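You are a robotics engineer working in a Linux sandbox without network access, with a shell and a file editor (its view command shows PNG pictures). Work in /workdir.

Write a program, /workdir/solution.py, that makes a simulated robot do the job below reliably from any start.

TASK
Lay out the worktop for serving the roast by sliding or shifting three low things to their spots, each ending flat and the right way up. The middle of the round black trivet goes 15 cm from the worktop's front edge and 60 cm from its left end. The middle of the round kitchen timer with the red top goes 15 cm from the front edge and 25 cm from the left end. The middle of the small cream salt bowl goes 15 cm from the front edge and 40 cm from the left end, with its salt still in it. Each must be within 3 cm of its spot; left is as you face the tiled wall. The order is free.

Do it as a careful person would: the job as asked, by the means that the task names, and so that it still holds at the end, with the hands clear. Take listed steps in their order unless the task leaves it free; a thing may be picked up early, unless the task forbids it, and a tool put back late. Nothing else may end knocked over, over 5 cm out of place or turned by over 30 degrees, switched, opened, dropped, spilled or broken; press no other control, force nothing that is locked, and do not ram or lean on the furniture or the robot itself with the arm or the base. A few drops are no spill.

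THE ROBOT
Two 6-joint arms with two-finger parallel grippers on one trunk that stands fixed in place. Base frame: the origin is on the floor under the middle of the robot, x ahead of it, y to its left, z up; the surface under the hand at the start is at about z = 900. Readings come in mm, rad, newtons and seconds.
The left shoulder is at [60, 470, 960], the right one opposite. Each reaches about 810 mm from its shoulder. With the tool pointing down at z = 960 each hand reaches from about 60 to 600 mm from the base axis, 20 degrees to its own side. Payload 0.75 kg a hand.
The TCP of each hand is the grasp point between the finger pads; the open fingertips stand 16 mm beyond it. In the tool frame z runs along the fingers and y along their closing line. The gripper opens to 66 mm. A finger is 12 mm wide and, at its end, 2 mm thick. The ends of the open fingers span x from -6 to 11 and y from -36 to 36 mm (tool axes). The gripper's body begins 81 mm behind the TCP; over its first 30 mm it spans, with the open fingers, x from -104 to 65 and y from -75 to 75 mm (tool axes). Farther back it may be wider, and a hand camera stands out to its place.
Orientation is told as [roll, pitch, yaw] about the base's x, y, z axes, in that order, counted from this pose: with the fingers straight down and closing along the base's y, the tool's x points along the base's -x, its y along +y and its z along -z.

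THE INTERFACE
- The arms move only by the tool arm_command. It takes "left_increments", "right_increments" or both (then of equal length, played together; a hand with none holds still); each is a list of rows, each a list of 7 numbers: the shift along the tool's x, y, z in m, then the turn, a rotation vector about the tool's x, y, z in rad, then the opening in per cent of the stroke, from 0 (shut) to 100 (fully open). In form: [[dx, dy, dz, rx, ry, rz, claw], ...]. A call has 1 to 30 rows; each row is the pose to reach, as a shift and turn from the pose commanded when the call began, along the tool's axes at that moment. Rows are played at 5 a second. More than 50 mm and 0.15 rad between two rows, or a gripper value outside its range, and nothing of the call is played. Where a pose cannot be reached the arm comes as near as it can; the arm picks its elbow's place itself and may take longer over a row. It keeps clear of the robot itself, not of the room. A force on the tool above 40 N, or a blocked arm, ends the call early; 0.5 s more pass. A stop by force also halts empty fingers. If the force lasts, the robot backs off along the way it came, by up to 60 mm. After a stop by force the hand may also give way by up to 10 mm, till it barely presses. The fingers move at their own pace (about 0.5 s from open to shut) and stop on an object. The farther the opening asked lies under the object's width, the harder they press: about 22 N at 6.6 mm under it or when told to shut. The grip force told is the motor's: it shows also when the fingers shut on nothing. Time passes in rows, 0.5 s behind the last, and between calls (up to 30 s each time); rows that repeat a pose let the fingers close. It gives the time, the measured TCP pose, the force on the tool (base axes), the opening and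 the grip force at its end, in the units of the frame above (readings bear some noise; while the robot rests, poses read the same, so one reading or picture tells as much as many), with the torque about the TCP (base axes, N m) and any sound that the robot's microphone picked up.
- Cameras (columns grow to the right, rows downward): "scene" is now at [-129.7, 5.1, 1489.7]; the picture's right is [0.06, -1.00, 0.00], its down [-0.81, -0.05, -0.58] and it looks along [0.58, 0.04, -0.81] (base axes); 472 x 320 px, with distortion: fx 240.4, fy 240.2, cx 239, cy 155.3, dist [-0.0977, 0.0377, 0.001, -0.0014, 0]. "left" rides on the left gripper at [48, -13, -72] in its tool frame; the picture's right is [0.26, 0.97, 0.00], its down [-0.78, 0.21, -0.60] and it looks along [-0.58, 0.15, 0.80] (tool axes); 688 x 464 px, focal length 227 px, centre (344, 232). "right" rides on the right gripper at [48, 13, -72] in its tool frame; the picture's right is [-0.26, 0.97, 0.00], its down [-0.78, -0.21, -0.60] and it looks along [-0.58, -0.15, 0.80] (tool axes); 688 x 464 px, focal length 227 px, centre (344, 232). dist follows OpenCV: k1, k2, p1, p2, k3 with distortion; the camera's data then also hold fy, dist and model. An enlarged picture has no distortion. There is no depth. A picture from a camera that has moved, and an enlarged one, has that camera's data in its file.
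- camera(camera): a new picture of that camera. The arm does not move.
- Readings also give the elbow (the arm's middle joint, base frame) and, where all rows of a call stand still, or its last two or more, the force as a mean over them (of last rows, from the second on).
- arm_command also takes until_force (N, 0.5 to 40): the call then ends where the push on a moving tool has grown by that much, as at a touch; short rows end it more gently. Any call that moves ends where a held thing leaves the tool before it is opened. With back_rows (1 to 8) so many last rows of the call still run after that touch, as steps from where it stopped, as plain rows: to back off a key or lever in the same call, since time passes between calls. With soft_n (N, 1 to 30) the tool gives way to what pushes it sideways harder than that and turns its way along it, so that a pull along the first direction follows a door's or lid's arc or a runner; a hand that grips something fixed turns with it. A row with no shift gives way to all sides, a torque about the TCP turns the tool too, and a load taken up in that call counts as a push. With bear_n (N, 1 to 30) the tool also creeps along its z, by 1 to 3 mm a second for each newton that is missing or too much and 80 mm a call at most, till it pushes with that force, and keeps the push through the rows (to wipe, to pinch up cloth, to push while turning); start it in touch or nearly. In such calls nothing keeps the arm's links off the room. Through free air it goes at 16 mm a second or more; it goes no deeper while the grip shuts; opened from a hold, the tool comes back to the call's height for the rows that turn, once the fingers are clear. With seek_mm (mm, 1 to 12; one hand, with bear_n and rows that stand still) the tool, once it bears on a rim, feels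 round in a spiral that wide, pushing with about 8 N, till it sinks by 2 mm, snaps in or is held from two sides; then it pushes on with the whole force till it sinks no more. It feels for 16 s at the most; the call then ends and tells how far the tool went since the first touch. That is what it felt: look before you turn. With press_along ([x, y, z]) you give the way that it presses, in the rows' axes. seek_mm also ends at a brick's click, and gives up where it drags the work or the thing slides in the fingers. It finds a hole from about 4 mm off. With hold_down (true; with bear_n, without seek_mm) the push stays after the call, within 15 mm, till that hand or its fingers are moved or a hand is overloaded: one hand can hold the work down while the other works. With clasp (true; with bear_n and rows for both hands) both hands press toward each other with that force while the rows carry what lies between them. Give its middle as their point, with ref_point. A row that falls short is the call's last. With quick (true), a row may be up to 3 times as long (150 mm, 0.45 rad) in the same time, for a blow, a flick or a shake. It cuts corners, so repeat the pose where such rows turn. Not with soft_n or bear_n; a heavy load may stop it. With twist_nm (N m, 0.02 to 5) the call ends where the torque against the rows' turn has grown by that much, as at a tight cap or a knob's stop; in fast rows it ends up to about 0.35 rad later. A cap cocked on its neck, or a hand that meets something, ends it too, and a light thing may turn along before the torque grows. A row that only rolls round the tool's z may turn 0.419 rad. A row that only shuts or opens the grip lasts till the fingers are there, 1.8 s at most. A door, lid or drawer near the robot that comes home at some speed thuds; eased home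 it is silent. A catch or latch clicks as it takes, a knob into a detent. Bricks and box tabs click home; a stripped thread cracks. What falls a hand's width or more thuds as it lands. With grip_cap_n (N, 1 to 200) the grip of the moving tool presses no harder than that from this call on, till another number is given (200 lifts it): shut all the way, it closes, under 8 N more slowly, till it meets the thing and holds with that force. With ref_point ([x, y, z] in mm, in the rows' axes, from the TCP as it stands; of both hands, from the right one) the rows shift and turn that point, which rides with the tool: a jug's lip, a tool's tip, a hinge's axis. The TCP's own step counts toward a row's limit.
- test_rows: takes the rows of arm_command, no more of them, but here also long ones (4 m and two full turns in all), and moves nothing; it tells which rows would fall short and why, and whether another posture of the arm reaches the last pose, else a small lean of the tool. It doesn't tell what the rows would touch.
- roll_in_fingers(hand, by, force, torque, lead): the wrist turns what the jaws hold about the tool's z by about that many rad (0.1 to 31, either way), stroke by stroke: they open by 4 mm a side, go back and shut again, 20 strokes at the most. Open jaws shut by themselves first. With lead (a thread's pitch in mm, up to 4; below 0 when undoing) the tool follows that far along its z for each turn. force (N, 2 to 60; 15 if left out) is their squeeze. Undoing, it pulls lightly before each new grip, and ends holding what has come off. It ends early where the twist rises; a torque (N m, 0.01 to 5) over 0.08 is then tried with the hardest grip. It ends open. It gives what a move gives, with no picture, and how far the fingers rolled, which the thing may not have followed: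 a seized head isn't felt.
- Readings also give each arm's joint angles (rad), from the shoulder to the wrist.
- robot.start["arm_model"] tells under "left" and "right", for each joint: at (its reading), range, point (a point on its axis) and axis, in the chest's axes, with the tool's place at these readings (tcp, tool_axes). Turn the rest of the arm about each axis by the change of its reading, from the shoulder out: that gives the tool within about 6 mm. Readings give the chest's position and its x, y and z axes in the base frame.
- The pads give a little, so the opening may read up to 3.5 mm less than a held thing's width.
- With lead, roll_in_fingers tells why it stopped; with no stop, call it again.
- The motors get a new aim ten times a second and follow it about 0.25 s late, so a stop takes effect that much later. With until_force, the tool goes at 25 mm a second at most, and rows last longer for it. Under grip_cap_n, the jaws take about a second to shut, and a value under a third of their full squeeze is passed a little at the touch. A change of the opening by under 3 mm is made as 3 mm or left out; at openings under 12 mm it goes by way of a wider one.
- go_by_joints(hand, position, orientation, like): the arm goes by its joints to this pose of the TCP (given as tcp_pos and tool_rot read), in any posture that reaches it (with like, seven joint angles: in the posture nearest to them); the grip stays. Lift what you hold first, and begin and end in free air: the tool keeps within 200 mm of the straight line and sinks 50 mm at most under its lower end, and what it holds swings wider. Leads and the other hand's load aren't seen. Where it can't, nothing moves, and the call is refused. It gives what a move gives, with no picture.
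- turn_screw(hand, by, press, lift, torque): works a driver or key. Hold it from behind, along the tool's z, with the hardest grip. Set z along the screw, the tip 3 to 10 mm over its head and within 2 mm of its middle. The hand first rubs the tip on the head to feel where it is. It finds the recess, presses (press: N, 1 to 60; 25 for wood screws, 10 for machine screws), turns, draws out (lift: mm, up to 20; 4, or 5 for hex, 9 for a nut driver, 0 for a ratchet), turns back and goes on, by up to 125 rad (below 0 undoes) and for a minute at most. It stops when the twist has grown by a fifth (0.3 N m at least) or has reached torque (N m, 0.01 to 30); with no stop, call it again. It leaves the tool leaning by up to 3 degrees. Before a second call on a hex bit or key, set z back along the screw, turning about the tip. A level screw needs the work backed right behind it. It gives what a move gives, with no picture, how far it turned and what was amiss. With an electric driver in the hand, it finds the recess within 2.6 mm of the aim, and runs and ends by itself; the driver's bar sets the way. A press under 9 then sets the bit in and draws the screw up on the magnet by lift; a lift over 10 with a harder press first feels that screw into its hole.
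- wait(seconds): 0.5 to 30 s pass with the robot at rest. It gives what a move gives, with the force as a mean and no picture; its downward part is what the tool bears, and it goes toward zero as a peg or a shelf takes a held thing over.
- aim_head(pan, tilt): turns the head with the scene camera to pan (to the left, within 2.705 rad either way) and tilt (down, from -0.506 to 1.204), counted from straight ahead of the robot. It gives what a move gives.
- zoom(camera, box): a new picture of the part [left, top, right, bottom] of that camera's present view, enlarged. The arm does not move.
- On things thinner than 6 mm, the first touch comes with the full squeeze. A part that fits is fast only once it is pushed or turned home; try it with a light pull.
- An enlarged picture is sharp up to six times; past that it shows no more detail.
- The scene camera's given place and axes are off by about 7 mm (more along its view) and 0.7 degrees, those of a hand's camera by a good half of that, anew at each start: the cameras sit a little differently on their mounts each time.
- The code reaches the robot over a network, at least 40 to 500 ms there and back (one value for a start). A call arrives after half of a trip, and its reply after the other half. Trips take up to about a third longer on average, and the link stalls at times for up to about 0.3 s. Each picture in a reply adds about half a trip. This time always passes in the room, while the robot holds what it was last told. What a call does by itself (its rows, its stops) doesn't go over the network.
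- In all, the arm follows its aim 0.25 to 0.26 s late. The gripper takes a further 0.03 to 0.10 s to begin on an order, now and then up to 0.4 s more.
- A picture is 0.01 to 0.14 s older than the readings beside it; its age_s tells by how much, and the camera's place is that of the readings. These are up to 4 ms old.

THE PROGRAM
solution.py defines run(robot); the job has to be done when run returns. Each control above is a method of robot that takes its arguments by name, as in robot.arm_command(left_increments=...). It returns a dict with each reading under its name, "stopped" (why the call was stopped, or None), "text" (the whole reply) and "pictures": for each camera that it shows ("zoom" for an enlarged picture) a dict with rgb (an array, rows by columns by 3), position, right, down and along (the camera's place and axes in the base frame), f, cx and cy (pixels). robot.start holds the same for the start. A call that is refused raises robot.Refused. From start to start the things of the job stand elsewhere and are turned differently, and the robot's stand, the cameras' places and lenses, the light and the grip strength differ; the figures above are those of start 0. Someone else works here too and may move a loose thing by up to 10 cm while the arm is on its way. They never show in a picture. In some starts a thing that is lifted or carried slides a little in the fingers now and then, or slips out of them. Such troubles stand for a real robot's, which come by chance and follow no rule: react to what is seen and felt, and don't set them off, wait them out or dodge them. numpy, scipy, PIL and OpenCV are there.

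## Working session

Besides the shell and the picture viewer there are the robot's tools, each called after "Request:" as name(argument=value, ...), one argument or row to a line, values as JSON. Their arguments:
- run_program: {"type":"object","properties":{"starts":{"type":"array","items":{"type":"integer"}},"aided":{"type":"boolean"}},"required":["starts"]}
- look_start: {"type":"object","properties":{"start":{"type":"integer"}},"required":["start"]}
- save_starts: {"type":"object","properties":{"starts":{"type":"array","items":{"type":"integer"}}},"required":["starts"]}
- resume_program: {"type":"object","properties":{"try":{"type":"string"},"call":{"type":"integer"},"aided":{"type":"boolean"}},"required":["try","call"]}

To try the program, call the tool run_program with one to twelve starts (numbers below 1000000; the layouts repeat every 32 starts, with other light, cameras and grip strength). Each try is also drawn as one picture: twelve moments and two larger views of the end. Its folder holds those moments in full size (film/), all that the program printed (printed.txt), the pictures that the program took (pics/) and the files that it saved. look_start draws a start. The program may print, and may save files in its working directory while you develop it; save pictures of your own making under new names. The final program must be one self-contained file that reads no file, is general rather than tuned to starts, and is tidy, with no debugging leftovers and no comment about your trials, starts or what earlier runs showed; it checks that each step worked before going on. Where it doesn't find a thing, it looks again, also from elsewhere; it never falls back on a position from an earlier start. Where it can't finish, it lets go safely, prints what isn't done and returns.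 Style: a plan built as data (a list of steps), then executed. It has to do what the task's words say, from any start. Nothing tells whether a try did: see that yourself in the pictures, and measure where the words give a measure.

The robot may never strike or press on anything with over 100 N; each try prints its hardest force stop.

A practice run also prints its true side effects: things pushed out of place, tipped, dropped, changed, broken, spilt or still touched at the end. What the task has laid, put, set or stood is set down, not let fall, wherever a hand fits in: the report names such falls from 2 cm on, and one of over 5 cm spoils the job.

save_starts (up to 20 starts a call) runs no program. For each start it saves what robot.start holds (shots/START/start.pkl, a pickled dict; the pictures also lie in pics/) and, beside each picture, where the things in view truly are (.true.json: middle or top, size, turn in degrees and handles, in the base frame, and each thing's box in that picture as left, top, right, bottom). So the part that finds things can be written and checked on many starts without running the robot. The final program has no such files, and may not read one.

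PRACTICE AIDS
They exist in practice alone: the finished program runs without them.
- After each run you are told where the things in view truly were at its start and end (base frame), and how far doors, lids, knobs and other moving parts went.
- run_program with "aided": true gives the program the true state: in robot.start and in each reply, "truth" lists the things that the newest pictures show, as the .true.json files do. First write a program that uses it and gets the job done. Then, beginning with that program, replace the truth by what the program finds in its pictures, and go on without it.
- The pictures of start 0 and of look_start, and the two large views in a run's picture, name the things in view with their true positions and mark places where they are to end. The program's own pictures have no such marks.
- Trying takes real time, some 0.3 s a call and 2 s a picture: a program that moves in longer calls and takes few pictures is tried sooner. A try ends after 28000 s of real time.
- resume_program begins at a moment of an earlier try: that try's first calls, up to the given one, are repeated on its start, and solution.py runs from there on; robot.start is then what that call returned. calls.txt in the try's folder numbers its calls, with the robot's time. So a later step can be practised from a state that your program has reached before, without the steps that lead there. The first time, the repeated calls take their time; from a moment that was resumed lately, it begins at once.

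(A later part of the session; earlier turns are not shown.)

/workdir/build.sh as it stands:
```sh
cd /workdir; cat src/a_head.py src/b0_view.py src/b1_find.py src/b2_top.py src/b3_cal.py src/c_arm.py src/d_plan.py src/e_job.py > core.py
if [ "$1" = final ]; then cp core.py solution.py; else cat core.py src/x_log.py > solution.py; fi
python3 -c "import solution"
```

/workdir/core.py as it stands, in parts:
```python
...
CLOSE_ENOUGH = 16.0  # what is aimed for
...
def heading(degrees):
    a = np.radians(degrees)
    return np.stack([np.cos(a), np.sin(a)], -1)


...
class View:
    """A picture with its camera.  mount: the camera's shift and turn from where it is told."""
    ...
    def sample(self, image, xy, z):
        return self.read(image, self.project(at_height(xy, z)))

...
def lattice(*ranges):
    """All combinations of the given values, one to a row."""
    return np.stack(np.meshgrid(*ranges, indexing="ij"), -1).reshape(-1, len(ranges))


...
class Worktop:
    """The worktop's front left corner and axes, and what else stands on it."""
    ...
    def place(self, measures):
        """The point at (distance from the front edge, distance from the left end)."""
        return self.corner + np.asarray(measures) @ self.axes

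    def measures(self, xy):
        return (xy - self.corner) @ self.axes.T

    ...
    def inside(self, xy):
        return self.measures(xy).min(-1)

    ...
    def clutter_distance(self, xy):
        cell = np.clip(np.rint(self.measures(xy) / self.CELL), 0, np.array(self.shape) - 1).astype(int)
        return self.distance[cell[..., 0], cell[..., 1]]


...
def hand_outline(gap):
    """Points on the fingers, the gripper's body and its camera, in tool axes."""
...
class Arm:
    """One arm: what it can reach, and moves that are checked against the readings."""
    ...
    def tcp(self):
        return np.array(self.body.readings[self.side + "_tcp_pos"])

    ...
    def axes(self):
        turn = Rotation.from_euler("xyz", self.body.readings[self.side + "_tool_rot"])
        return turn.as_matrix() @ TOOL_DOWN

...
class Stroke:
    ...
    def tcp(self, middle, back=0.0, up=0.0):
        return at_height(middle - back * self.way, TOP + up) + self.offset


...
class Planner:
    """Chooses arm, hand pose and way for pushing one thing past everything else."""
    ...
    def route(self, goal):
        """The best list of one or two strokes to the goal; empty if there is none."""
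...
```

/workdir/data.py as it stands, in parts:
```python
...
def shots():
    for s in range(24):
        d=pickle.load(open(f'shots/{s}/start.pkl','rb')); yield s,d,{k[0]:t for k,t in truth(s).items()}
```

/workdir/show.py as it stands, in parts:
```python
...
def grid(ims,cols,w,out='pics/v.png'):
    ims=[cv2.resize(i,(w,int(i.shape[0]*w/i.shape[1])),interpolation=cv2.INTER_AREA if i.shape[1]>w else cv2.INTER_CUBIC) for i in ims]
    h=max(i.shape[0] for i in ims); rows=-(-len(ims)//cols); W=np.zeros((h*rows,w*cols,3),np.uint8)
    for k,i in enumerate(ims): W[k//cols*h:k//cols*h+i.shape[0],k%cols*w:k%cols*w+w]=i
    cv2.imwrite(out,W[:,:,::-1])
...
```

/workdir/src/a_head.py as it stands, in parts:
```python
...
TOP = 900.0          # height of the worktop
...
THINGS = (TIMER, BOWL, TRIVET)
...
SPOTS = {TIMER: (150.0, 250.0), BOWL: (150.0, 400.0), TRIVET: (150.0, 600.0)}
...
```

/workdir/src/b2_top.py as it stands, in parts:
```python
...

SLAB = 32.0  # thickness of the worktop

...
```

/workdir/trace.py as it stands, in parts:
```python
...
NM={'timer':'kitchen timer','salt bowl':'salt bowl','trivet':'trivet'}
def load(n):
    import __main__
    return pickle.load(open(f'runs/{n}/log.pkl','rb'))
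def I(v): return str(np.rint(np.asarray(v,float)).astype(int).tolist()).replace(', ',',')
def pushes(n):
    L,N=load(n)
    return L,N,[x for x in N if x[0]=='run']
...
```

```bash
cd /workdir; sed -i 's/SLAB = 32.0 /SLAB = 24.0 /' src/b2_top.py; sh build.sh
cat > res.py <<'E'
import sys,glob,re
from trace import *
for f in sorted(glob.glob(f'runs/{sys.argv[1]}_start*/log.pkl'),key=lambda f:int(re.findall(r'start(\d+)',f)[0])):
    n=f.split('/')[1]; L,N,P=pushes(n); s=int(n.split('start')[1])
    S=[x[3] for x in N if x[0]=='survey']; T=L[-1]['true']
    out=f"{n} corner {I(S[0]['corner'])} {1000*S[0]['axes'][1][0]:.0f}"
    if T:
        h=T['herb dish']['centre']; c=np.array([h[0]-360,h[1]+565])
        for t in THINGS:
            p=np.array(T[NM[t.name]]['centre'][:2]); out+=f" | {t.name[:4]} true-goal {I(p-c-np.array(SPOTS[t])*(1,-1))} seen-true {I(S[-1]['places'].get(t.name,p+999)-p)}"
    print(out, 'maxF',I([max(np.linalg.norm(e['read'][a+'_wrist_force']) for e in L) for a in('left','right')]))
    for k,(_,a,b,d) in enumerate(P):
        e=L[b-1]['true']
        print(f"   #{k} {a}-{b} {d['thing'][:4]} {d['side'][0]} {I(d['start'])}->{I(d['end'])} ang {I(d['ang'])} shift {I(d['shift'])} cost {d['cost']:.1f} sag {d['sag']:.0f}+{d['lift']:.0f}", 'true end',I(e[NM[d['thing']]]['centre'][:2]) if e else '')
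E
```

```text
(no output)
```

Request:
run_program(
  starts=[1,3,10,12,4,6],
  aided=true,
)

```text
start 1: the program ran to its end; ended at 174 s after 151 calls; force stops 0; side effects: none; picture: runs/009_start1/film.png
truly, at the start (base frame, mm): kitchen timer middle [340.0, -12.0, 917.0], turned -33.0 degrees; salt bowl middle [444.0, -127.0, 920.0], turned -26.0 degrees; trivet middle [375.0, -363.0, 909.0], turned -43.0 degrees; dial middle [340.0, -12.0, 948.0], turned to 0.0 degrees (shut 0.0, open 355.0); bay leaf middle [575.0, -165.0, 905.0], turned -86.0 degrees; red potato middle [563.0, 85.0, 939.0], turned -45.0 degrees; herb dish middle [590.0, -165.0, 909.0], turned -90.0 degrees; bay leaf middle [604.0, -165.0, 905.0], turned -95.0 degrees; heat dial middle [536.0, -505.0, 972.0], turned to -60.0 degrees (shut -60.0, open 60.0); red potato middle [578.0, 182.0, 939.0], turned -61.0 degrees; top drawer unit drawer middle [462.0, 62.0, 779.0], slid to 0.0 (shut 0.0, open 475.0); red potato middle [638.0, 90.0, 941.0], turned 16.0 degrees; red potato middle [641.0, 171.0, 936.0], turned -72.0 degrees; wooden board middle [625.0, 215.0, 911.0], turned -87.0 degrees; garlic bulb middle [560.0, 335.0, 948.0], turned -90.0 degrees
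truly, at the end (base frame, mm): kitchen timer middle [375.0, 145.0, 917.0], turned -36.0 degrees; salt bowl middle [376.0, 6.0, 920.0], turned -28.0 degrees; trivet middle [378.0, -201.0, 909.0], turned -42.0 degrees; heat dial middle [536.0, -505.0, 972.0], turned to -60.0 degrees (shut -60.0, open 60.0); timer key middle [545.0, -569.0, 963.0], slid to -0.0 (shut 0.0, open 2.0); clear key middle [545.0, -608.0, 963.0], slid to -0.0 (shut 0.0, open 2.0); garlic bulb middle [560.0, 335.0, 948.0], turned -90.0 degrees; dial middle [375.0, 145.0, 948.0], turned to 0.0 degrees (shut 0.0, open 355.0); slow cooker pot middle [700.0, -550.0, 1036.0], turned -90.0 degrees
truly, parts that move: dial turns from 0 (shut) to 355 (open) degrees: 0 at the start, 0 to 0 on the way, 0 at the end; heat dial turns from -60 (shut) to 60 (open) degrees: -60 at the start, -60 to -60 on the way, -60 at the end; top drawer unit drawer slides from 0 (shut) to 475 (open) mm: 0 at the start, 0 to 0 on the way, 0 at the end; timer key slides from 0 (shut) to 2 (open) mm: -0 at the start, -0 to -0 on the way, -0 at the end; clear key slides from 0 (shut) to 2 (open) mm: -0 at the start, -0 to -0 on the way, -0 at the end; second drawer unit drawer slides from 0 (shut) to 475 (open) mm: 0 at the start, 0 to 0 on the way, 0 at the end; left pantry cupboard door turns from 0 (shut) to 108 (open) degrees: 0 at the start, 0 to 0 on the way, 0 at the end
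Done: the timer is 3 mm from its spot.
Done: the salt bowl is 9 mm from its spot.
Done: the trivet is 1 mm from its spot.

start 3: the program ran to its end; ended at 140 s after 143 calls; force stops 0; side effects: none; picture: runs/009_start3/film.png
truly, at the start (base frame, mm): kitchen timer middle [356.0, 228.0, 917.0], turned -34.0 degrees; salt bowl middle [338.0, 10.0, 920.0], turned 104.0 degrees; trivet middle [402.0, -213.0, 909.0], turned -161.0 degrees; dial middle [356.0, 228.0, 948.0], turned to 0.0 degrees (shut 0.0, open 355.0); red potato middle [563.0, 235.0, 939.0], turned -45.0 degrees; red potato middle [578.0, 332.0, 939.0], turned -61.0 degrees; top drawer unit drawer middle [462.0, 212.0, 779.0], slid to 0.0 (shut 0.0, open 475.0); bay leaf middle [575.0, -15.0, 905.0], turned -86.0 degrees; herb dish middle [590.0, -15.0, 909.0], turned -90.0 degrees; red potato middle [638.0, 240.0, 941.0], turned 16.0 degrees; bay leaf middle [604.0, -15.0, 905.0], turned -95.0 degrees; heat dial middle [536.0, -355.0, 972.0], turned to -60.0 degrees (shut -60.0, open 60.0); red potato middle [641.0, 321.0, 936.0], turned -72.0 degrees; wooden board middle [625.0, 365.0, 911.0], turned -87.0 degrees; garlic bulb middle [560.0, 485.0, 948.0], turned -90.0 degrees; red potato middle [708.0, 240.0, 940.0], turned -11.0 degrees
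truly, at the end (base frame, mm): kitchen timer middle [375.0, 293.0, 917.0], turned -34.0 degrees; salt bowl middle [379.0, 148.0, 920.0], turned 118.0 degrees; trivet middle [378.0, -53.0, 909.0], turned -160.0 degrees; dial middle [375.0, 293.0, 948.0], turned to 0.0 degrees (shut 0.0, open 355.0); clear key middle [545.0, -458.0, 963.0], slid to -0.0 (shut 0.0, open 2.0); timer key middle [545.0, -419.0, 963.0], slid to -0.0 (shut 0.0, open 2.0); garlic bulb middle [560.0, 485.0, 948.0], turned -90.0 degrees; heat dial middle [536.0, -355.0, 972.0], turned to -60.0 degrees (shut -60.0, open 60.0); red potato middle [578.0, 332.0, 939.0], turned -61.0 degrees; red potato middle [563.0, 235.0, 939.0], turned -45.0 degrees; wooden board middle [625.0, 365.0, 911.0], turned -87.0 degrees; carrot middle [630.0, 410.0, 938.0], turned -6.0 degrees
truly, parts that move: dial turns from 0 (shut) to 355 (open) degrees: 0 at the start, 0 to 0 on the way, 0 at the end; top drawer unit drawer slides from 0 (shut) to 475 (open) mm: 0 at the start, 0 to 0 on the way, 0 at the end; heat dial turns from -60 (shut) to 60 (open) degrees: -60 at the start, -60 to -60 on the way, -60 at the end; clear key slides from 0 (shut) to 2 (open) mm: -0 at the start, -0 to -0 on the way, -0 at the end; timer key slides from 0 (shut) to 2 (open) mm: -0 at the start, -0 to -0 on the way, -0 at the end; second drawer unit drawer slides from 0 (shut) to 475 (open) mm: 0 at the start, 0 to 0 on the way, 0 at the end; left pantry cupboard door turns from 0 (shut) to 108 (open) degrees: 0 at the start, 0 to 0 on the way, 0 at the end
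Done: the timer is 3 mm from its spot.
Done: the salt bowl is 1 mm from its spot.
Done: the trivet is 2 mm from its spot.

start 10: the program ran to its end; ended at 176 s after 172 calls; force stops 0; side effects: none; picture: runs/009_start10/film.png
truly, at the start (base frame, mm): kitchen timer middle [311.0, -71.0, 917.0], turned -5.0 degrees; salt bowl middle [446.0, -156.0, 920.0], turned -18.0 degrees; trivet middle [322.0, -472.0, 909.0], turned 179.0 degrees; dial middle [311.0, -71.0, 948.0], turned to 0.0 degrees (shut 0.0, open 355.0); red potato middle [563.0, 85.0, 939.0], turned -45.0 degrees; bay leaf middle [575.0, -165.0, 905.0], turned -86.0 degrees; herb dish middle [590.0, -165.0, 909.0], turned -90.0 degrees; red potato middle [578.0, 182.0, 939.0], turned -61.0 degrees; bay leaf middle [604.0, -165.0, 905.0], turned -95.0 degrees; top drawer unit drawer middle [462.0, 62.0, 779.0], slid to 0.0 (shut 0.0, open 475.0); red potato middle [638.0, 90.0, 941.0], turned 16.0 degrees; red potato middle [641.0, 171.0, 936.0], turned -72.0 degrees; wooden board middle [625.0, 215.0, 911.0], turned -87.0 degrees; beef roast middle [699.0, -525.0, 1026.0], turned -91.0 degrees; garlic bulb middle [560.0, 335.0, 948.0], turned -90.0 degrees; slow cooker pot middle [700.0, -550.0, 1036.0], turned -90.0 degrees
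truly, at the end (base frame, mm): kitchen timer middle [376.0, 149.0, 917.0], turned 7.0 degrees; salt bowl middle [378.0, -3.0, 920.0], turned -11.0 degrees; trivet middle [378.0, -200.0, 909.0], turned -174.0 degrees; heat dial middle [535.0, -505.0, 972.0], turned to -60.0 degrees (shut -60.0, open 60.0); timer key middle [545.0, -569.0, 963.0], slid to -0.0 (shut 0.0, open 2.0); clear key middle [545.0, -608.0, 963.0], slid to -0.0 (shut 0.0, open 2.0); garlic bulb middle [560.0, 335.0, 948.0], turned -90.0 degrees; dial middle [376.0, 149.0, 948.0], turned to 0.0 degrees (shut 0.0, open 355.0); slow cooker pot middle [700.0, -550.0, 1036.0], turned -90.0 degrees
truly, parts that move: dial turns from 0 (shut) to 355 (open) degrees: 0 at the start, 0 to 0 on the way, 0 at the end; top drawer unit drawer slides from 0 (shut) to 475 (open) mm: 0 at the start, 0 to 0 on the way, 0 at the end; heat dial turns from -60 (shut) to 60 (open) degrees: -60 at the start, -60 to -60 on the way, -60 at the end; second drawer unit drawer slides from 0 (shut) to 475 (open) mm: 0 at the start, 0 to 0 on the way, 0 at the end; right pantry cupboard door turns from 0 (shut) to 108 (open) degrees: 0 at the start, 0 to 0 on the way, 0 at the end; left pantry cupboard door turns from 0 (shut) to 108 (open) degrees: 0 at the start, 0 to 0 on the way, 0 at the end; timer key slides from 0 (shut) to 2 (open) mm: -0 at the start, -0 to -0 on the way, -0 at the end; clear key slides from 0 (shut) to 2 (open) mm: -0 at the start, -0 to -0 on the way, -0 at the end
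Done: the timer is 2 mm from its spot.
Done: the salt bowl is 1 mm from its spot.
Done: the trivet is 1 mm from its spot.

start 12: the program ran to its end; ended at 266 s after 212 calls; force stops 0; side effects: none; picture: runs/009_start12/film.png
truly, at the start (base frame, mm): kitchen timer middle [462.0, 140.0, 917.0], turned 125.0 degrees; salt bowl middle [418.0, -29.0, 920.0], turned 36.0 degrees; trivet middle [477.0, -257.0, 909.0], turned 6.0 degrees; dial middle [462.0, 140.0, 948.0], turned to 0.0 degrees (shut 0.0, open 355.0); red potato middle [613.0, 185.0, 939.0], turned -45.0 degrees; bay leaf middle [625.0, -65.0, 905.0], turned -86.0 degrees; top drawer unit drawer middle [512.0, 162.0, 779.0], slid to 0.0 (shut 0.0, open 475.0); herb dish middle [640.0, -65.0, 909.0], turned -90.0 degrees; bay leaf middle [654.0, -65.0, 905.0], turned -95.0 degrees; red potato middle [628.0, 282.0, 939.0], turned -61.0 degrees
truly, at the end (base frame, mm): kitchen timer middle [424.0, 247.0, 917.0], turned 116.0 degrees; salt bowl middle [427.0, 99.0, 920.0], turned 35.0 degrees; trivet middle [428.0, -99.0, 909.0], turned 6.0 degrees; dial middle [424.0, 247.0, 948.0], turned to 0.1 degrees (shut 0.0, open 355.0); clear key middle [595.0, -508.0, 963.0], slid to -0.0 (shut 0.0, open 2.0); timer key middle [595.0, -469.0, 963.0], slid to -0.0 (shut 0.0, open 2.0); heat dial middle [586.0, -405.0, 972.0], turned to -60.0 degrees (shut -60.0, open 60.0); garlic bulb middle [610.0, 435.0, 948.0], turned -90.0 degrees
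truly, parts that move: dial turns from 0 (shut) to 355 (open) degrees: 0 at the start, 0 to 0.1 on the way, 0.1 at the end; top drawer unit drawer slides from 0 (shut) to 475 (open) mm: 0 at the start, 0 to 0 on the way, 0 at the end; heat dial turns from -60 (shut) to 60 (open) degrees: -60 at the start, -60 to -60 on the way, -60 at the end; clear key slides from 0 (shut) to 2 (open) mm: -0 at the start, -0 to -0 on the way, -0 at the end; timer key slides from 0 (shut) to 2 (open) mm: -0 at the start, -0 to -0 on the way, -0 at the end; second drawer unit drawer slides from 0 (shut) to 475 (open) mm: 0 at the start, 0 to 0 on the way, 0 at the end; kitchen scale tare button slides from 0 (shut) to 2 (open) mm: -0 at the start, -0 to -0 on the way, -0 at the end; left pantry cupboard door turns from 0 (shut) to 108 (open) degrees: 0 at the start, 0 to 0 on the way, 0 at the end
Done: the timer is 1 mm from its spot.
Done: the salt bowl is 0 mm from its spot.
Done: the trivet is 1 mm from its spot.

start 4: the program ran to its end; ended at 136 s after 159 calls; force stops 0; side effects: none; picture: runs/009_start4/film.png
truly, at the start (base frame, mm): kitchen timer middle [329.0, 15.0, 917.0], turned -110.0 degrees; salt bowl middle [442.0, -132.0, 920.0], turned 11.0 degrees; trivet middle [396.0, -319.0, 909.0], turned 79.0 degrees; dial middle [329.0, 15.0, 948.0], turned to 0.0 degrees (shut 0.0, open 355.0); red potato middle [613.0, 85.0, 939.0], turned -45.0 degrees; bay leaf middle [625.0, -165.0, 905.0], turned -86.0 degrees; herb dish middle [640.0, -165.0, 909.0], turned -90.0 degrees; top drawer unit drawer middle [512.0, 62.0, 779.0], slid to 0.0 (shut 0.0, open 475.0); red potato middle [628.0, 182.0, 939.0], turned -61.0 degrees; bay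 leaf middle [654.0, -165.0, 905.0], turned -95.0 degrees; red potato middle [688.0, 90.0, 941.0], turned 16.0 degrees; garlic bulb middle [610.0, 335.0, 948.0], turned -90.0 degrees; heat dial middle [585.0, -505.0, 972.0], turned to -60.0 degrees (shut -60.0, open 60.0)
truly, at the end (base frame, mm): kitchen timer middle [425.0, 152.0, 917.0], turned -100.0 degrees; salt bowl middle [427.0, -6.0, 920.0], turned 9.0 degrees; trivet middle [428.0, -202.0, 909.0], turned 76.0 degrees; heat dial middle [585.0, -505.0, 972.0], turned to -60.0 degrees (shut -60.0, open 60.0); timer key middle [595.0, -569.0, 963.0], slid to -0.0 (shut 0.0, open 2.0); clear key middle [595.0, -608.0, 963.0], slid to -0.0 (shut 0.0, open 2.0); dial middle [425.0, 152.0, 948.0], turned to 0.0 degrees (shut 0.0, open 355.0); garlic bulb middle [610.0, 335.0, 948.0], turned -90.0 degrees
truly, parts that move: dial turns from 0 (shut) to 355 (open) degrees: 0 at the start, 0 to 0.1 on the way, 0 at the end; top drawer unit drawer slides from 0 (shut) to 475 (open) mm: 0 at the start, 0 to 0 on the way, 0 at the end; heat dial turns from -60 (shut) to 60 (open) degrees: -60 at the start, -60 to -60 on the way, -60 at the end; clear key slides from 0 (shut) to 2 (open) mm: -0 at the start, -0 to -0 on the way, -0 at the end; second drawer unit drawer slides from 0 (shut) to 475 (open) mm: 0 at the start, 0 to 0 on the way, 0 at the end; left pantry cupboard door turns from 0 (shut) to 108 (open) degrees: 0 at the start, 0 to 0 on the way, 0 at the end; timer key slides from 0 (shut) to 2 (open) mm: -0 at the start, -0 to -0 on the way, -0 at the end
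Done: the timer is 5 mm from its spot.
Done: the salt bowl is 3 mm from its spot.
Done: the trivet is 1 mm from its spot.

start 6: the program ran to its end; ended at 151 s after 156 calls; force stops 0; side effects: none; picture: runs/009_start6/film.png
truly, at the start (base frame, mm): kitchen timer middle [384.0, 209.0, 917.0], turned -30.0 degrees; salt bowl middle [396.0, 14.0, 920.0], turned -8.0 degrees; trivet middle [425.0, -338.0, 909.0], turned -9.0 degrees; dial middle [384.0, 209.0, 948.0], turned to 0.0 degrees (shut 0.0, open 355.0); red potato middle [563.0, 235.0, 939.0], turned -45.0 degrees; red potato middle [578.0, 332.0, 939.0], turned -61.0 degrees; top drawer unit drawer middle [462.0, 212.0, 779.0], slid to 0.0 (shut 0.0, open 475.0); bay leaf middle [575.0, -15.0, 905.0], turned -86.0 degrees; red potato middle [638.0, 240.0, 941.0], turned 16.0 degrees; herb dish middle [590.0, -15.0, 909.0], turned -90.0 degrees; heat dial middle [536.0, -355.0, 972.0], turned to -60.0 degrees (shut -60.0, open 60.0); bay leaf middle [604.0, -15.0, 905.0], turned -95.0 degrees; red potato middle [641.0, 321.0, 936.0], turned -72.0 degrees; wooden board middle [625.0, 365.0, 911.0], turned -87.0 degrees; garlic bulb middle [560.0, 485.0, 948.0], turned -90.0 degrees; red potato middle [708.0, 240.0, 940.0], turned -11.0 degrees
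truly, at the end (base frame, mm): kitchen timer middle [375.0, 291.0, 917.0], turned -29.0 degrees; salt bowl middle [376.0, 147.0, 920.0], turned -10.0 degrees; trivet middle [377.0, -51.0, 909.0], turned -8.0 degrees; dial middle [375.0, 291.0, 948.0], turned to 0.0 degrees (shut 0.0, open 355.0); clear key middle [545.0, -458.0, 963.0], slid to -0.0 (shut 0.0, open 2.0); timer key middle [545.0, -419.0, 963.0], slid to -0.0 (shut 0.0, open 2.0); garlic bulb middle [560.0, 485.0, 948.0], turned -90.0 degrees; heat dial middle [536.0, -355.0, 972.0], turned to -60.0 degrees (shut -60.0, open 60.0); red potato middle [578.0, 332.0, 939.0], turned -61.0 degrees; red potato middle [563.0, 235.0, 939.0], turned -45.0 degrees; wooden board middle [625.0, 365.0, 911.0], turned -87.0 degrees; carrot middle [630.0, 410.0, 938.0], turned -6.0 degrees; onion middle [680.0, 480.0, 961.0], turned -90.0 degrees
truly, parts that move: dial turns from 0 (shut) to 355 (open) degrees: 0 at the start, 0 to 0 on the way, 0 at the end; top drawer unit drawer slides from 0 (shut) to 475 (open) mm: 0 at the start, 0 to 0 on the way, 0 at the end; heat dial turns from -60 (shut) to 60 (open) degrees: -60 at the start, -60 to -60 on the way, -60 at the end; clear key slides from 0 (shut) to 2 (open) mm: -0 at the start, -0 to -0 on the way, -0 at the end; timer key slides from 0 (shut) to 2 (open) mm: -0 at the start, -0 to -0 on the way, -0 at the end; second drawer unit drawer slides from 0 (shut) to 475 (open) mm: 0 at the start, 0 to 0 on the way, 0 at the end; right pantry cupboard door turns from 0 (shut) to 108 (open) degrees: 0 at the start, 0 to 0 on the way, 0 at the end; left pantry cupboard door turns from 0 (shut) to 108 (open) degrees: 0 at the start, 0 to 0 on the way, 0 at the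 end
Done: the timer is 7 mm from its spot.
Done: the salt bowl is 2 mm from its spot.
Done: the trivet is 1 mm from its spot.
```

```bash
cd /workdir; python3 res.py 009; python3 calfit.py | grep -v edges
```

```text
009_start1 corner [230,398] -1 | time true-goal [-5,-5] seen-true [5,1] | salt true-goal [-4,6] seen-true [2,1] | triv true-goal [-2,-1] seen-true [1,-1] maxF [11,26]
   #0 12-53 time r [345,-13]->[380,148] ang [78,35,-8] shift [-2,-3] cost 1.5 sag 6+0 true end [375,145]
   #1 57-101 salt r [446,-128]->[380,-2] ang [94,12,-16] shift [-8,1] cost 2.5 sag 6+0 true end [376,6]
   #2 105-147 triv r [376,-366]->[380,-202] ang [89,15,0] shift [-7,6] cost 1.3 sag 3+3 true end [378,-201]
009_start3 corner [231,549] -0 | time true-goal [-5,-7] seen-true [5,2] | salt true-goal [-1,-2] seen-true [2,1] | triv true-goal [-2,-3] seen-true [1,-1] maxF [21,23]
   #0 12-48 time l [361,230]->[380,298] ang [74,27,0] shift [-3,-4] cost 1.1 sag 6+0 true end [375,293]
   #1 52-91 salt r [340,10]->[380,148] ang [62,40,8] shift [7,-10] cost 1.8 sag 6+0 true end [379,148]
   #2 95-139 triv r [403,-215]->[380,-52] ang [98,15,0] shift [-1,2] cost 1.3 sag 4+6 true end [378,-53]
009_start4 corner [280,398] -2 | time true-goal [-5,2] seen-true [6,1] | salt true-goal [-3,-6] seen-true [3,1] | triv true-goal [-2,-2] seen-true [1,-1] maxF [33,29]
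   #0 12-74 time l [334,15]->[430,148] ang [42,27,-16] shift [-2,1] cost 1.7 sag 6+0 true end [425,152]
   #1 78-116 salt r [443,-133]->[430,-2] ang [84,12,0] shift [-3,1] cost 1.7 sag 6+0 true end [427,-6]
   #2 120-155 triv r [398,-321]->[429,-202] ang [75,15,0] shift [-2,6] cost 1.2 sag -0+0 true end [428,-202]
009_start6 corner [230,549] -1 | time true-goal [-5,-9] seen-true [4,1] | salt true-goal [-4,-3] seen-true [2,1] | triv true-goal [-3,-1] seen-true [2,-1] maxF [32,29]
   #0 12-45 time l [389,211]->[380,299] ang [96,27,0] shift [-3,-1] cost 1.2 sag 6+0 true end [375,291]
   #1 49-88 salt r [397,14]->[380,149] ang [97,40,-8] shift [-2,3] cost 1.6 sag 6+0 true end [376,147]
   #2 92-152 triv r [427,-341]->[380,-51] ang [87,15,0] shift [-4,9] cost 1.8 sag 3+3 true end [377,-51]
009_start10 corner [230,398] 0 | time true-goal [-4,-1] seen-true [6,0] | salt true-goal [-2,-3] seen-true [2,0] | triv true-goal [-2,0] seen-true [1,-1] maxF [13,26]
   #0 12-60 time r [315,-73]->[380,148] ang [74,43,0] shift [6,-7] cost 1.6 sag 6+0 true end [376,149]
   #1 64-106 salt r [448,-158]->[380,-2] ang [90,12,-16] shift [-1,-2] cost 2.3 sag 6+0 true end [378,-3]
   #2 110-168 triv r [321,-476]->[380,-202] ang [78,15,0] shift [10,6] cost 1.6 sag 3+3 true end [378,-200]
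009_start12 corner [280,499] -0 | time true-goal [-6,-3] seen-true [6,1] | salt true-goal [-3,-1] seen-true [3,0] | triv true-goal [-2,1] seen-true [1,-2] maxF [31,25]
   #0 12-81 time l [470,143]->[448,361] ang [72,10,-16] shift [-6,4] cost 2.2 sag 6+0 true end [443,362]
   #1 85-118 time l [450,366]->[430,249] ang [-100,27,8] shift [-4,-4] cost 1.4 sag 6+0 true end [424,247]
   #2 122-161 salt r [420,-30]->[430,99] ang [86,30,-16] shift [-8,1] cost 1.7 sag 6+0 true end [427,99]
   #3 165-208 triv r [479,-259]->[430,-101] ang [95,15,0] shift [-1,6] cost 2.5 sag 1+0 true end [428,-99]
deck [-238.32  167.1   586.08  857.49] height bias [6.38 3.05 2.84]
    things raw [4.17 3.38] joint [0.72 2.29] deck only [0.67 2.37] 8
    things raw [10.64 14.82] joint [1.85 1.83] deck only [2.13 1.92] 11
    things raw [22.15 21.12] joint [4.93 2.03] deck only [4.97 2.06] 9
    things raw [16.35 10.19] joint [0.57 1.16] deck only [0.6  1.24] 10
    things raw [3.53 3.48] joint [1.24 1.31] deck only [1.28 1.34] 6
    things raw [10.33 14.25] joint [2.01 2.13] deck only [2.2  2.17] 6
    things raw [22.46 19.51] joint [2.25 1.81] deck only [2.36 1.92] 7
    things raw [15.77 10.2 ] joint [0.56 1.15] deck only [0.62 1.21] 6
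    things raw [14.48 16.64] joint [0.91 1.32] deck only [1.06 1.29] 6
    things raw [7.58 4.52] joint [0.99 1.73] deck only [1.04 1.76] 6
```

View /workdir/runs/009_start12/film.png

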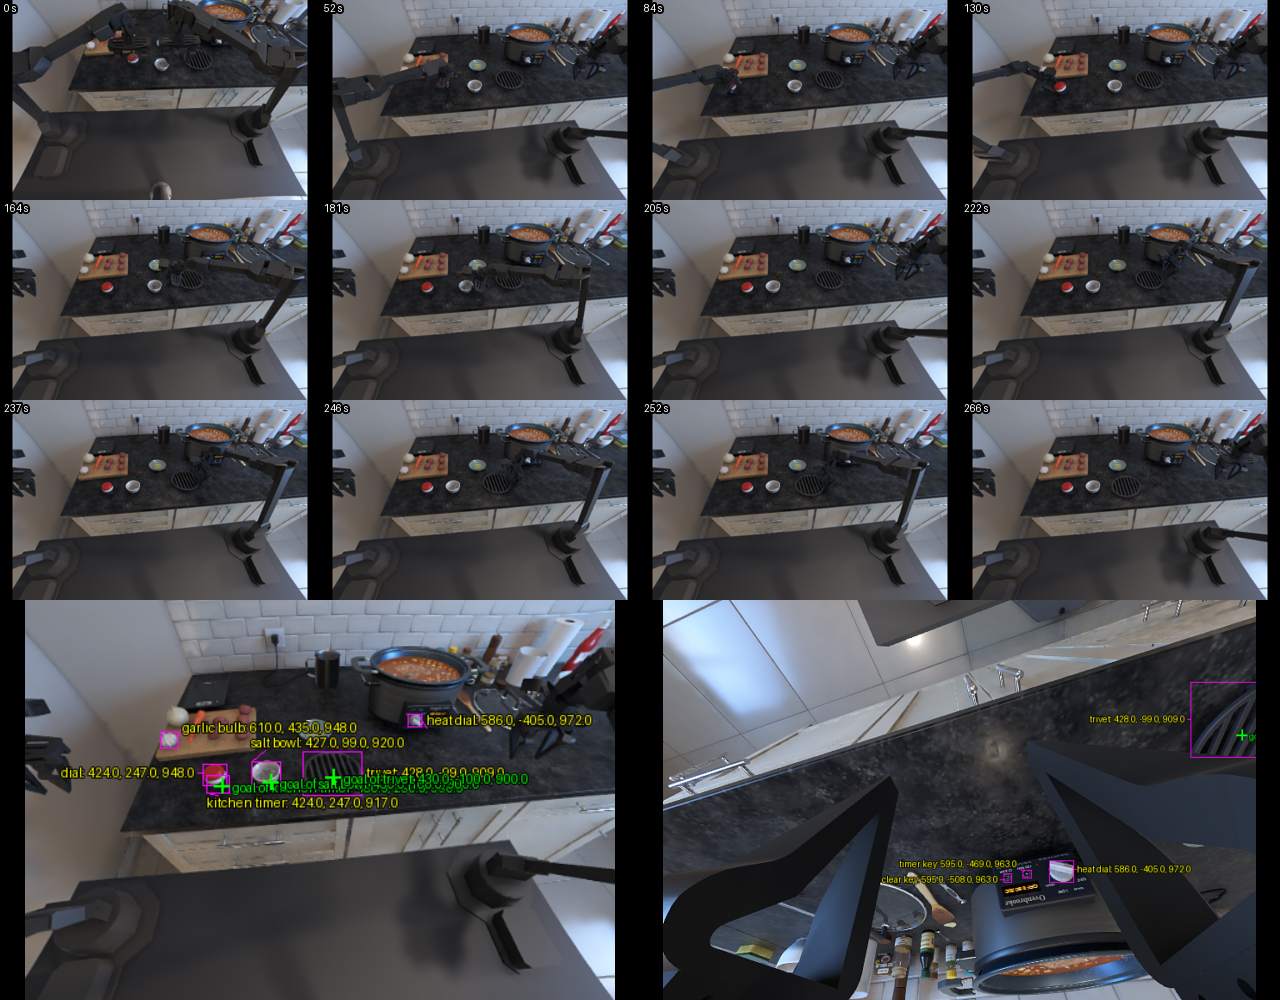

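```bash
cd /workdir; cat > ev5.py <<'E'
from trace import *; from show import *
ims=[]
for n in sys.argv[1:]:
    L,N=load(n); x=[x for x in N if x[0]=='survey'][0]; d=x[3]
    e=[e for e in L[x[1]:x[2]] if e['name']=='camera'][-1]; v=View(e['pics']['scene'],e['mount'])
    w=Worktop(d['corner'],-d['axes'][1])
    g=lattice(np.arange(600,-20,-2.),np.arange(-20,1280,2.)); P=w.place(g)
    im=np.stack([v.sample(v.rgb[...,c],P,TOP+15) for c in range(3)],-1).reshape(310,-1,3); im=(255*(np.nan_to_num(im)/255)**.6).astype(np.uint8).copy()
    w.distance=d['dist']; m=(w.clutter_distance(P)==0).reshape(310,-1).astype(np.uint8)
    cv2.drawContours(im,cv2.findContours(m,cv2.RETR_LIST,cv2.CHAIN_APPROX_NONE)[0],-1,(0,255,0),1)
    cv2.line(im,(0,(600-275)//2),(650,(600-275)//2),(255,255,0),1)
    ims.append(lab(im,n))
grid(ims,2,780)
E
python3 ev5.py 009_start1 009_start3 009_start4 009_start6 009_start10 009_start12
```

```text
(no output)
```

View /workdir/pics/v.png

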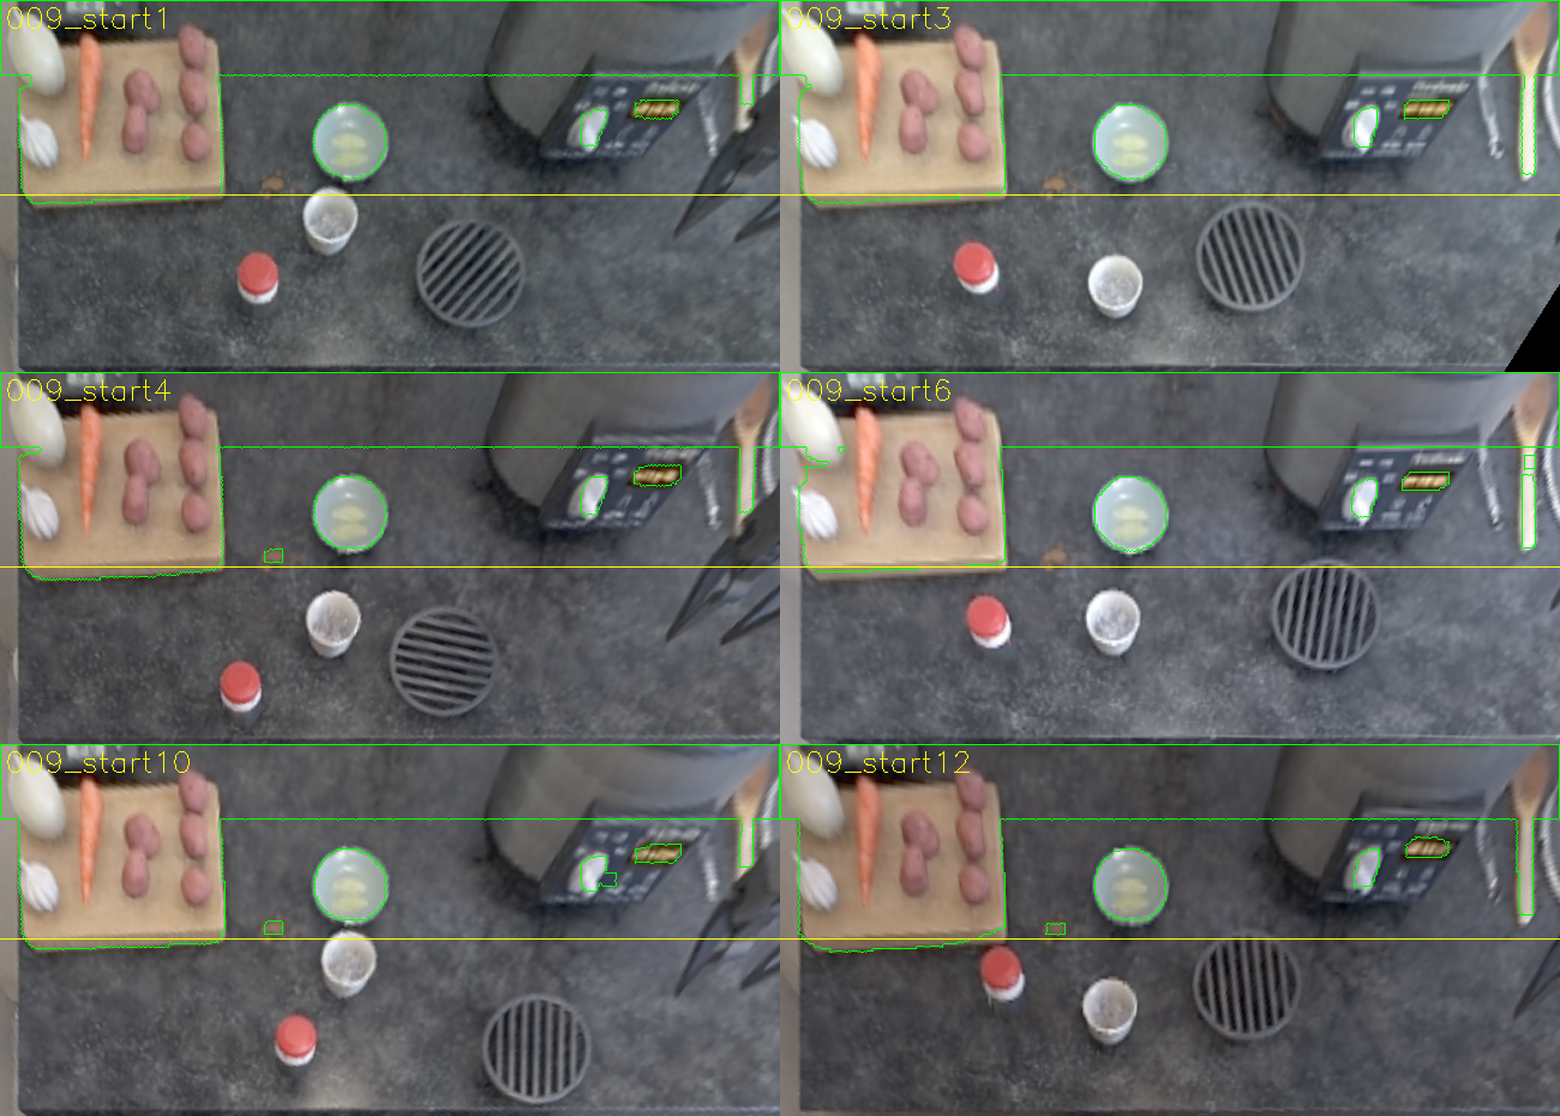

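```bash
cd /workdir; cat > plantest.py <<'E'
import time,types,multiprocessing as mp
from trace import *; from data import shots
import core
L,N=load('009_start12'); DIST=[x for x in N if x[0]=='survey'][0][3]['dist'].astype(float)
SH=[(s,{k:d[k] for k in d if k!='pictures'},T) for s,d,T in shots()]
def cooker(m,z):
    v,u=m[...,0],m[...,1]
    body=(np.hypot((v-470)/135,(u-950)/165)-1)*140
    panel=np.max([318-v,880-u,u-1045,z-1015],0)
    dial=np.max([293-v,np.abs(u-905)-20,np.abs(z-972)-20],0)
    return np.min([body,panel,dial],0)
def case(seed):
    rng=np.random.default_rng(seed); s,d,T=SH[seed%24]
    h=T['herb dish']['centre']; w=Worktop(np.array([h[0]-360.,h[1]+565]),np.array([0,1.])); w.distance=DIST
    body=types.SimpleNamespace(readings=d); arms=[Arm(body,k) for k in('left','right')]
    P={t:np.array(T[NM[t.name]]['centre'][:2],float) for t in THINGS}; G={t:w.place(SPOTS[t]) for t in THINGS}
    who=THINGS[rng.integers(3)] if seed>=24 else None; when=THINGS[rng.integers(3)] if rng.random()<.35 else who
    log=[]; worst=999; t0=time.time(); n=0; moved=None
    def disturb():
        for _ in range(200):
            p=P[who]+rng.uniform(40,100)*heading(rng.uniform(0,360))
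            if w.inside(p)>who.radius*.9 and w.clutter_distance(p)>who.radius+3 and cooker(w.measures(p),910.)>who.radius+3 and all(np.linalg.norm(p-P[o])>who.radius+o.radius+5 for o in THINGS if o is not who):
                P[who]=p; return {t.name[:4]:I(w.measures(P[t])) for t in THINGS}
    for t in THINGS*3:
        if who and t is when and not moved: moved=disturb()
        for _ in range(6):
            if np.linalg.norm(P[t]-G[t])<CLOSE_ENOUGH: break
            r=core.next_stroke(arms,w,P,t,[]) if hasattr(core,'next_stroke') else (Planner(arms,w,P,t,[]).route(G[t]) or [None])[0]
            if not r: log.append(t.name[:4]+':none'); break
            out=hand_outline(r.thing.gap)@r.axes.T
            pts=np.array([r.tcp(p,0,up)+out for p in np.linspace(r.start-r.back*r.way,r.end,12) for up in(0,40,85)])
            worst=min(worst,cooker(w.measures(pts[...,:2]),pts[...,2]).min()); P[r.thing]=r.end+rng.normal(0,2,2); n+=1
            log.append(f"{r.thing.name[:4]}:{r.arm.side[0]}{r.cost:.1f}")
    ok=all(np.linalg.norm(P[t]-G[t])<25 for t in THINGS)
    return seed,ok,worst,n,time.time()-t0,w.corner,moved,log
if __name__=='__main__':
    R=mp.Pool(2).map(case,eval(sys.argv[1]),1)
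    for r in R:
        if not r[1] or r[2]<8 or r[3]>6 or len(R)<10: print(r[0],r[1],f'cook {r[2]:.0f} n {r[3]} t {r[4]:.0f}',I(r[5]),r[6],' '.join(r[7][:9]))
    print(len(R),'fail',sum(not r[1] for r in R),'near',sum(r[2]<8 for r in R),'mean strokes',np.mean([r[3] for r in R]),'max t',max(r[4] for r in R))
E
export OMP_NUM_THREADS=1; time timeout 570 python3 plantest.py "range(200)"
```

```text
12 True cook 3 n 4 t 1 [280,500] None time:l2.0 time:l1.5 salt:r1.7 triv:r2.4
26 True cook -8 n 3 t 0 [280,450] {'time': '[152,247]', 'salt': '[176,514]', 'triv': '[207,752]'} time:l2.1 salt:r1.5 triv:r3.4
36 True cook 3 n 4 t 1 [280,500] {'time': '[152,250]', 'salt': '[189,580]', 'triv': '[197,757]'} time:l2.0 time:l1.3 salt:r3.4 triv:r2.4
47 False cook 100 n 2 t 1 [280,450] {'time': '[205,323]', 'salt': '[208,515]', 'triv': '[105,848]'} time:none salt:r2.1 triv:r1.5 time:none time:none
55 True cook 7 n 3 t 0 [230,400] {'time': '[149,247]', 'salt': '[148,400]', 'triv': '[200,775]'} time:r1.9 salt:r1.3 triv:r2.4
60 False cook 3 n 2 t 1 [280,500] {'time': '[225,363]', 'salt': '[138,529]', 'triv': '[197,757]'} time:none salt:r2.4 triv:r2.4 time:none time:none
72 True cook -23 n 3 t 0 [230,450] {'time': '[151,253]', 'salt': '[147,402]', 'triv': '[241,784]'} time:l1.3 salt:r1.3 triv:r5.9
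84 True cook 3 n 4 t 1 [280,500] {'time': '[148,250]', 'salt': '[126,473]', 'triv': '[197,757]'} time:l2.0 time:l1.3 salt:r1.4 triv:r2.4
91 True cook -7 n 3 t 0 [230,450] {'time': '[147,251]', 'salt': '[151,400]', 'triv': '[204,764]'} time:l1.3 salt:r1.5 triv:r2.9
106 False cook 104 n 3 t 0 [230,400] {'time': '[151,250]', 'salt': '[208,383]', 'triv': '[92,872]'} time:r1.8 salt:r2.1 triv:r1.6 salt:none salt:none
108 True cook 3 n 3 t 0 [280,500] {'time': '[154,322]', 'salt': '[138,529]', 'triv': '[197,757]'} time:l1.5 salt:r1.7 triv:r2.4
121 False cook 73 n 3 t 1 [230,400] {'time': '[171,325]', 'salt': '[214,527]', 'triv': '[145,763]'} time:r1.5 salt:r4.2 triv:r1.3 time:none time:none
122 True cook -6 n 3 t 0 [280,450] {'time': '[150,248]', 'salt': '[148,400]', 'triv': '[249,735]'} time:l2.1 salt:r2.8 triv:r7.1
144 False cook 31 n 3 t 0 [230,450] {'time': '[193,335]', 'salt': '[150,399]', 'triv': '[171,808]'} time:l1.3 salt:r1.3 triv:r1.4 time:none time:none
156 True cook -6 n 4 t 1 [280,500] {'time': '[182,360]', 'salt': '[138,529]', 'triv': '[238,737]'} time:l2.0 time:l1.3 salt:r1.7 triv:r6.2
161 True cook -9 n 4 t 1 [280,600] {'time': '[153,251]', 'salt': '[150,397]', 'triv': '[206,764]'} time:l1.6 salt:r1.6 salt:l1.4 triv:r3.2
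180 True cook 3 n 4 t 1 [280,500] {'time': '[201,289]', 'salt': '[138,529]', 'triv': '[197,757]'} time:l1.7 time:l1.4 salt:r1.7 triv:r2.4
189 False cook 82 n 2 t 0 [230,550] {'time': '[152,251]', 'salt': '[263,505]', 'triv': '[140,732]'} time:l1.2 salt:none triv:r1.6 salt:none salt:none
197 True cook -8 n 3 t 1 [280,350] {'time': '[151,252]', 'salt': '[151,400]', 'triv': '[215,787]'} time:r1.2 salt:r2.5 triv:r3.7
200 fail 6 near 14 mean strokes 3.41 max t 1.3735918998718262
real	0m29.225s
user	0m54.579s
sys	0m2.103s
```

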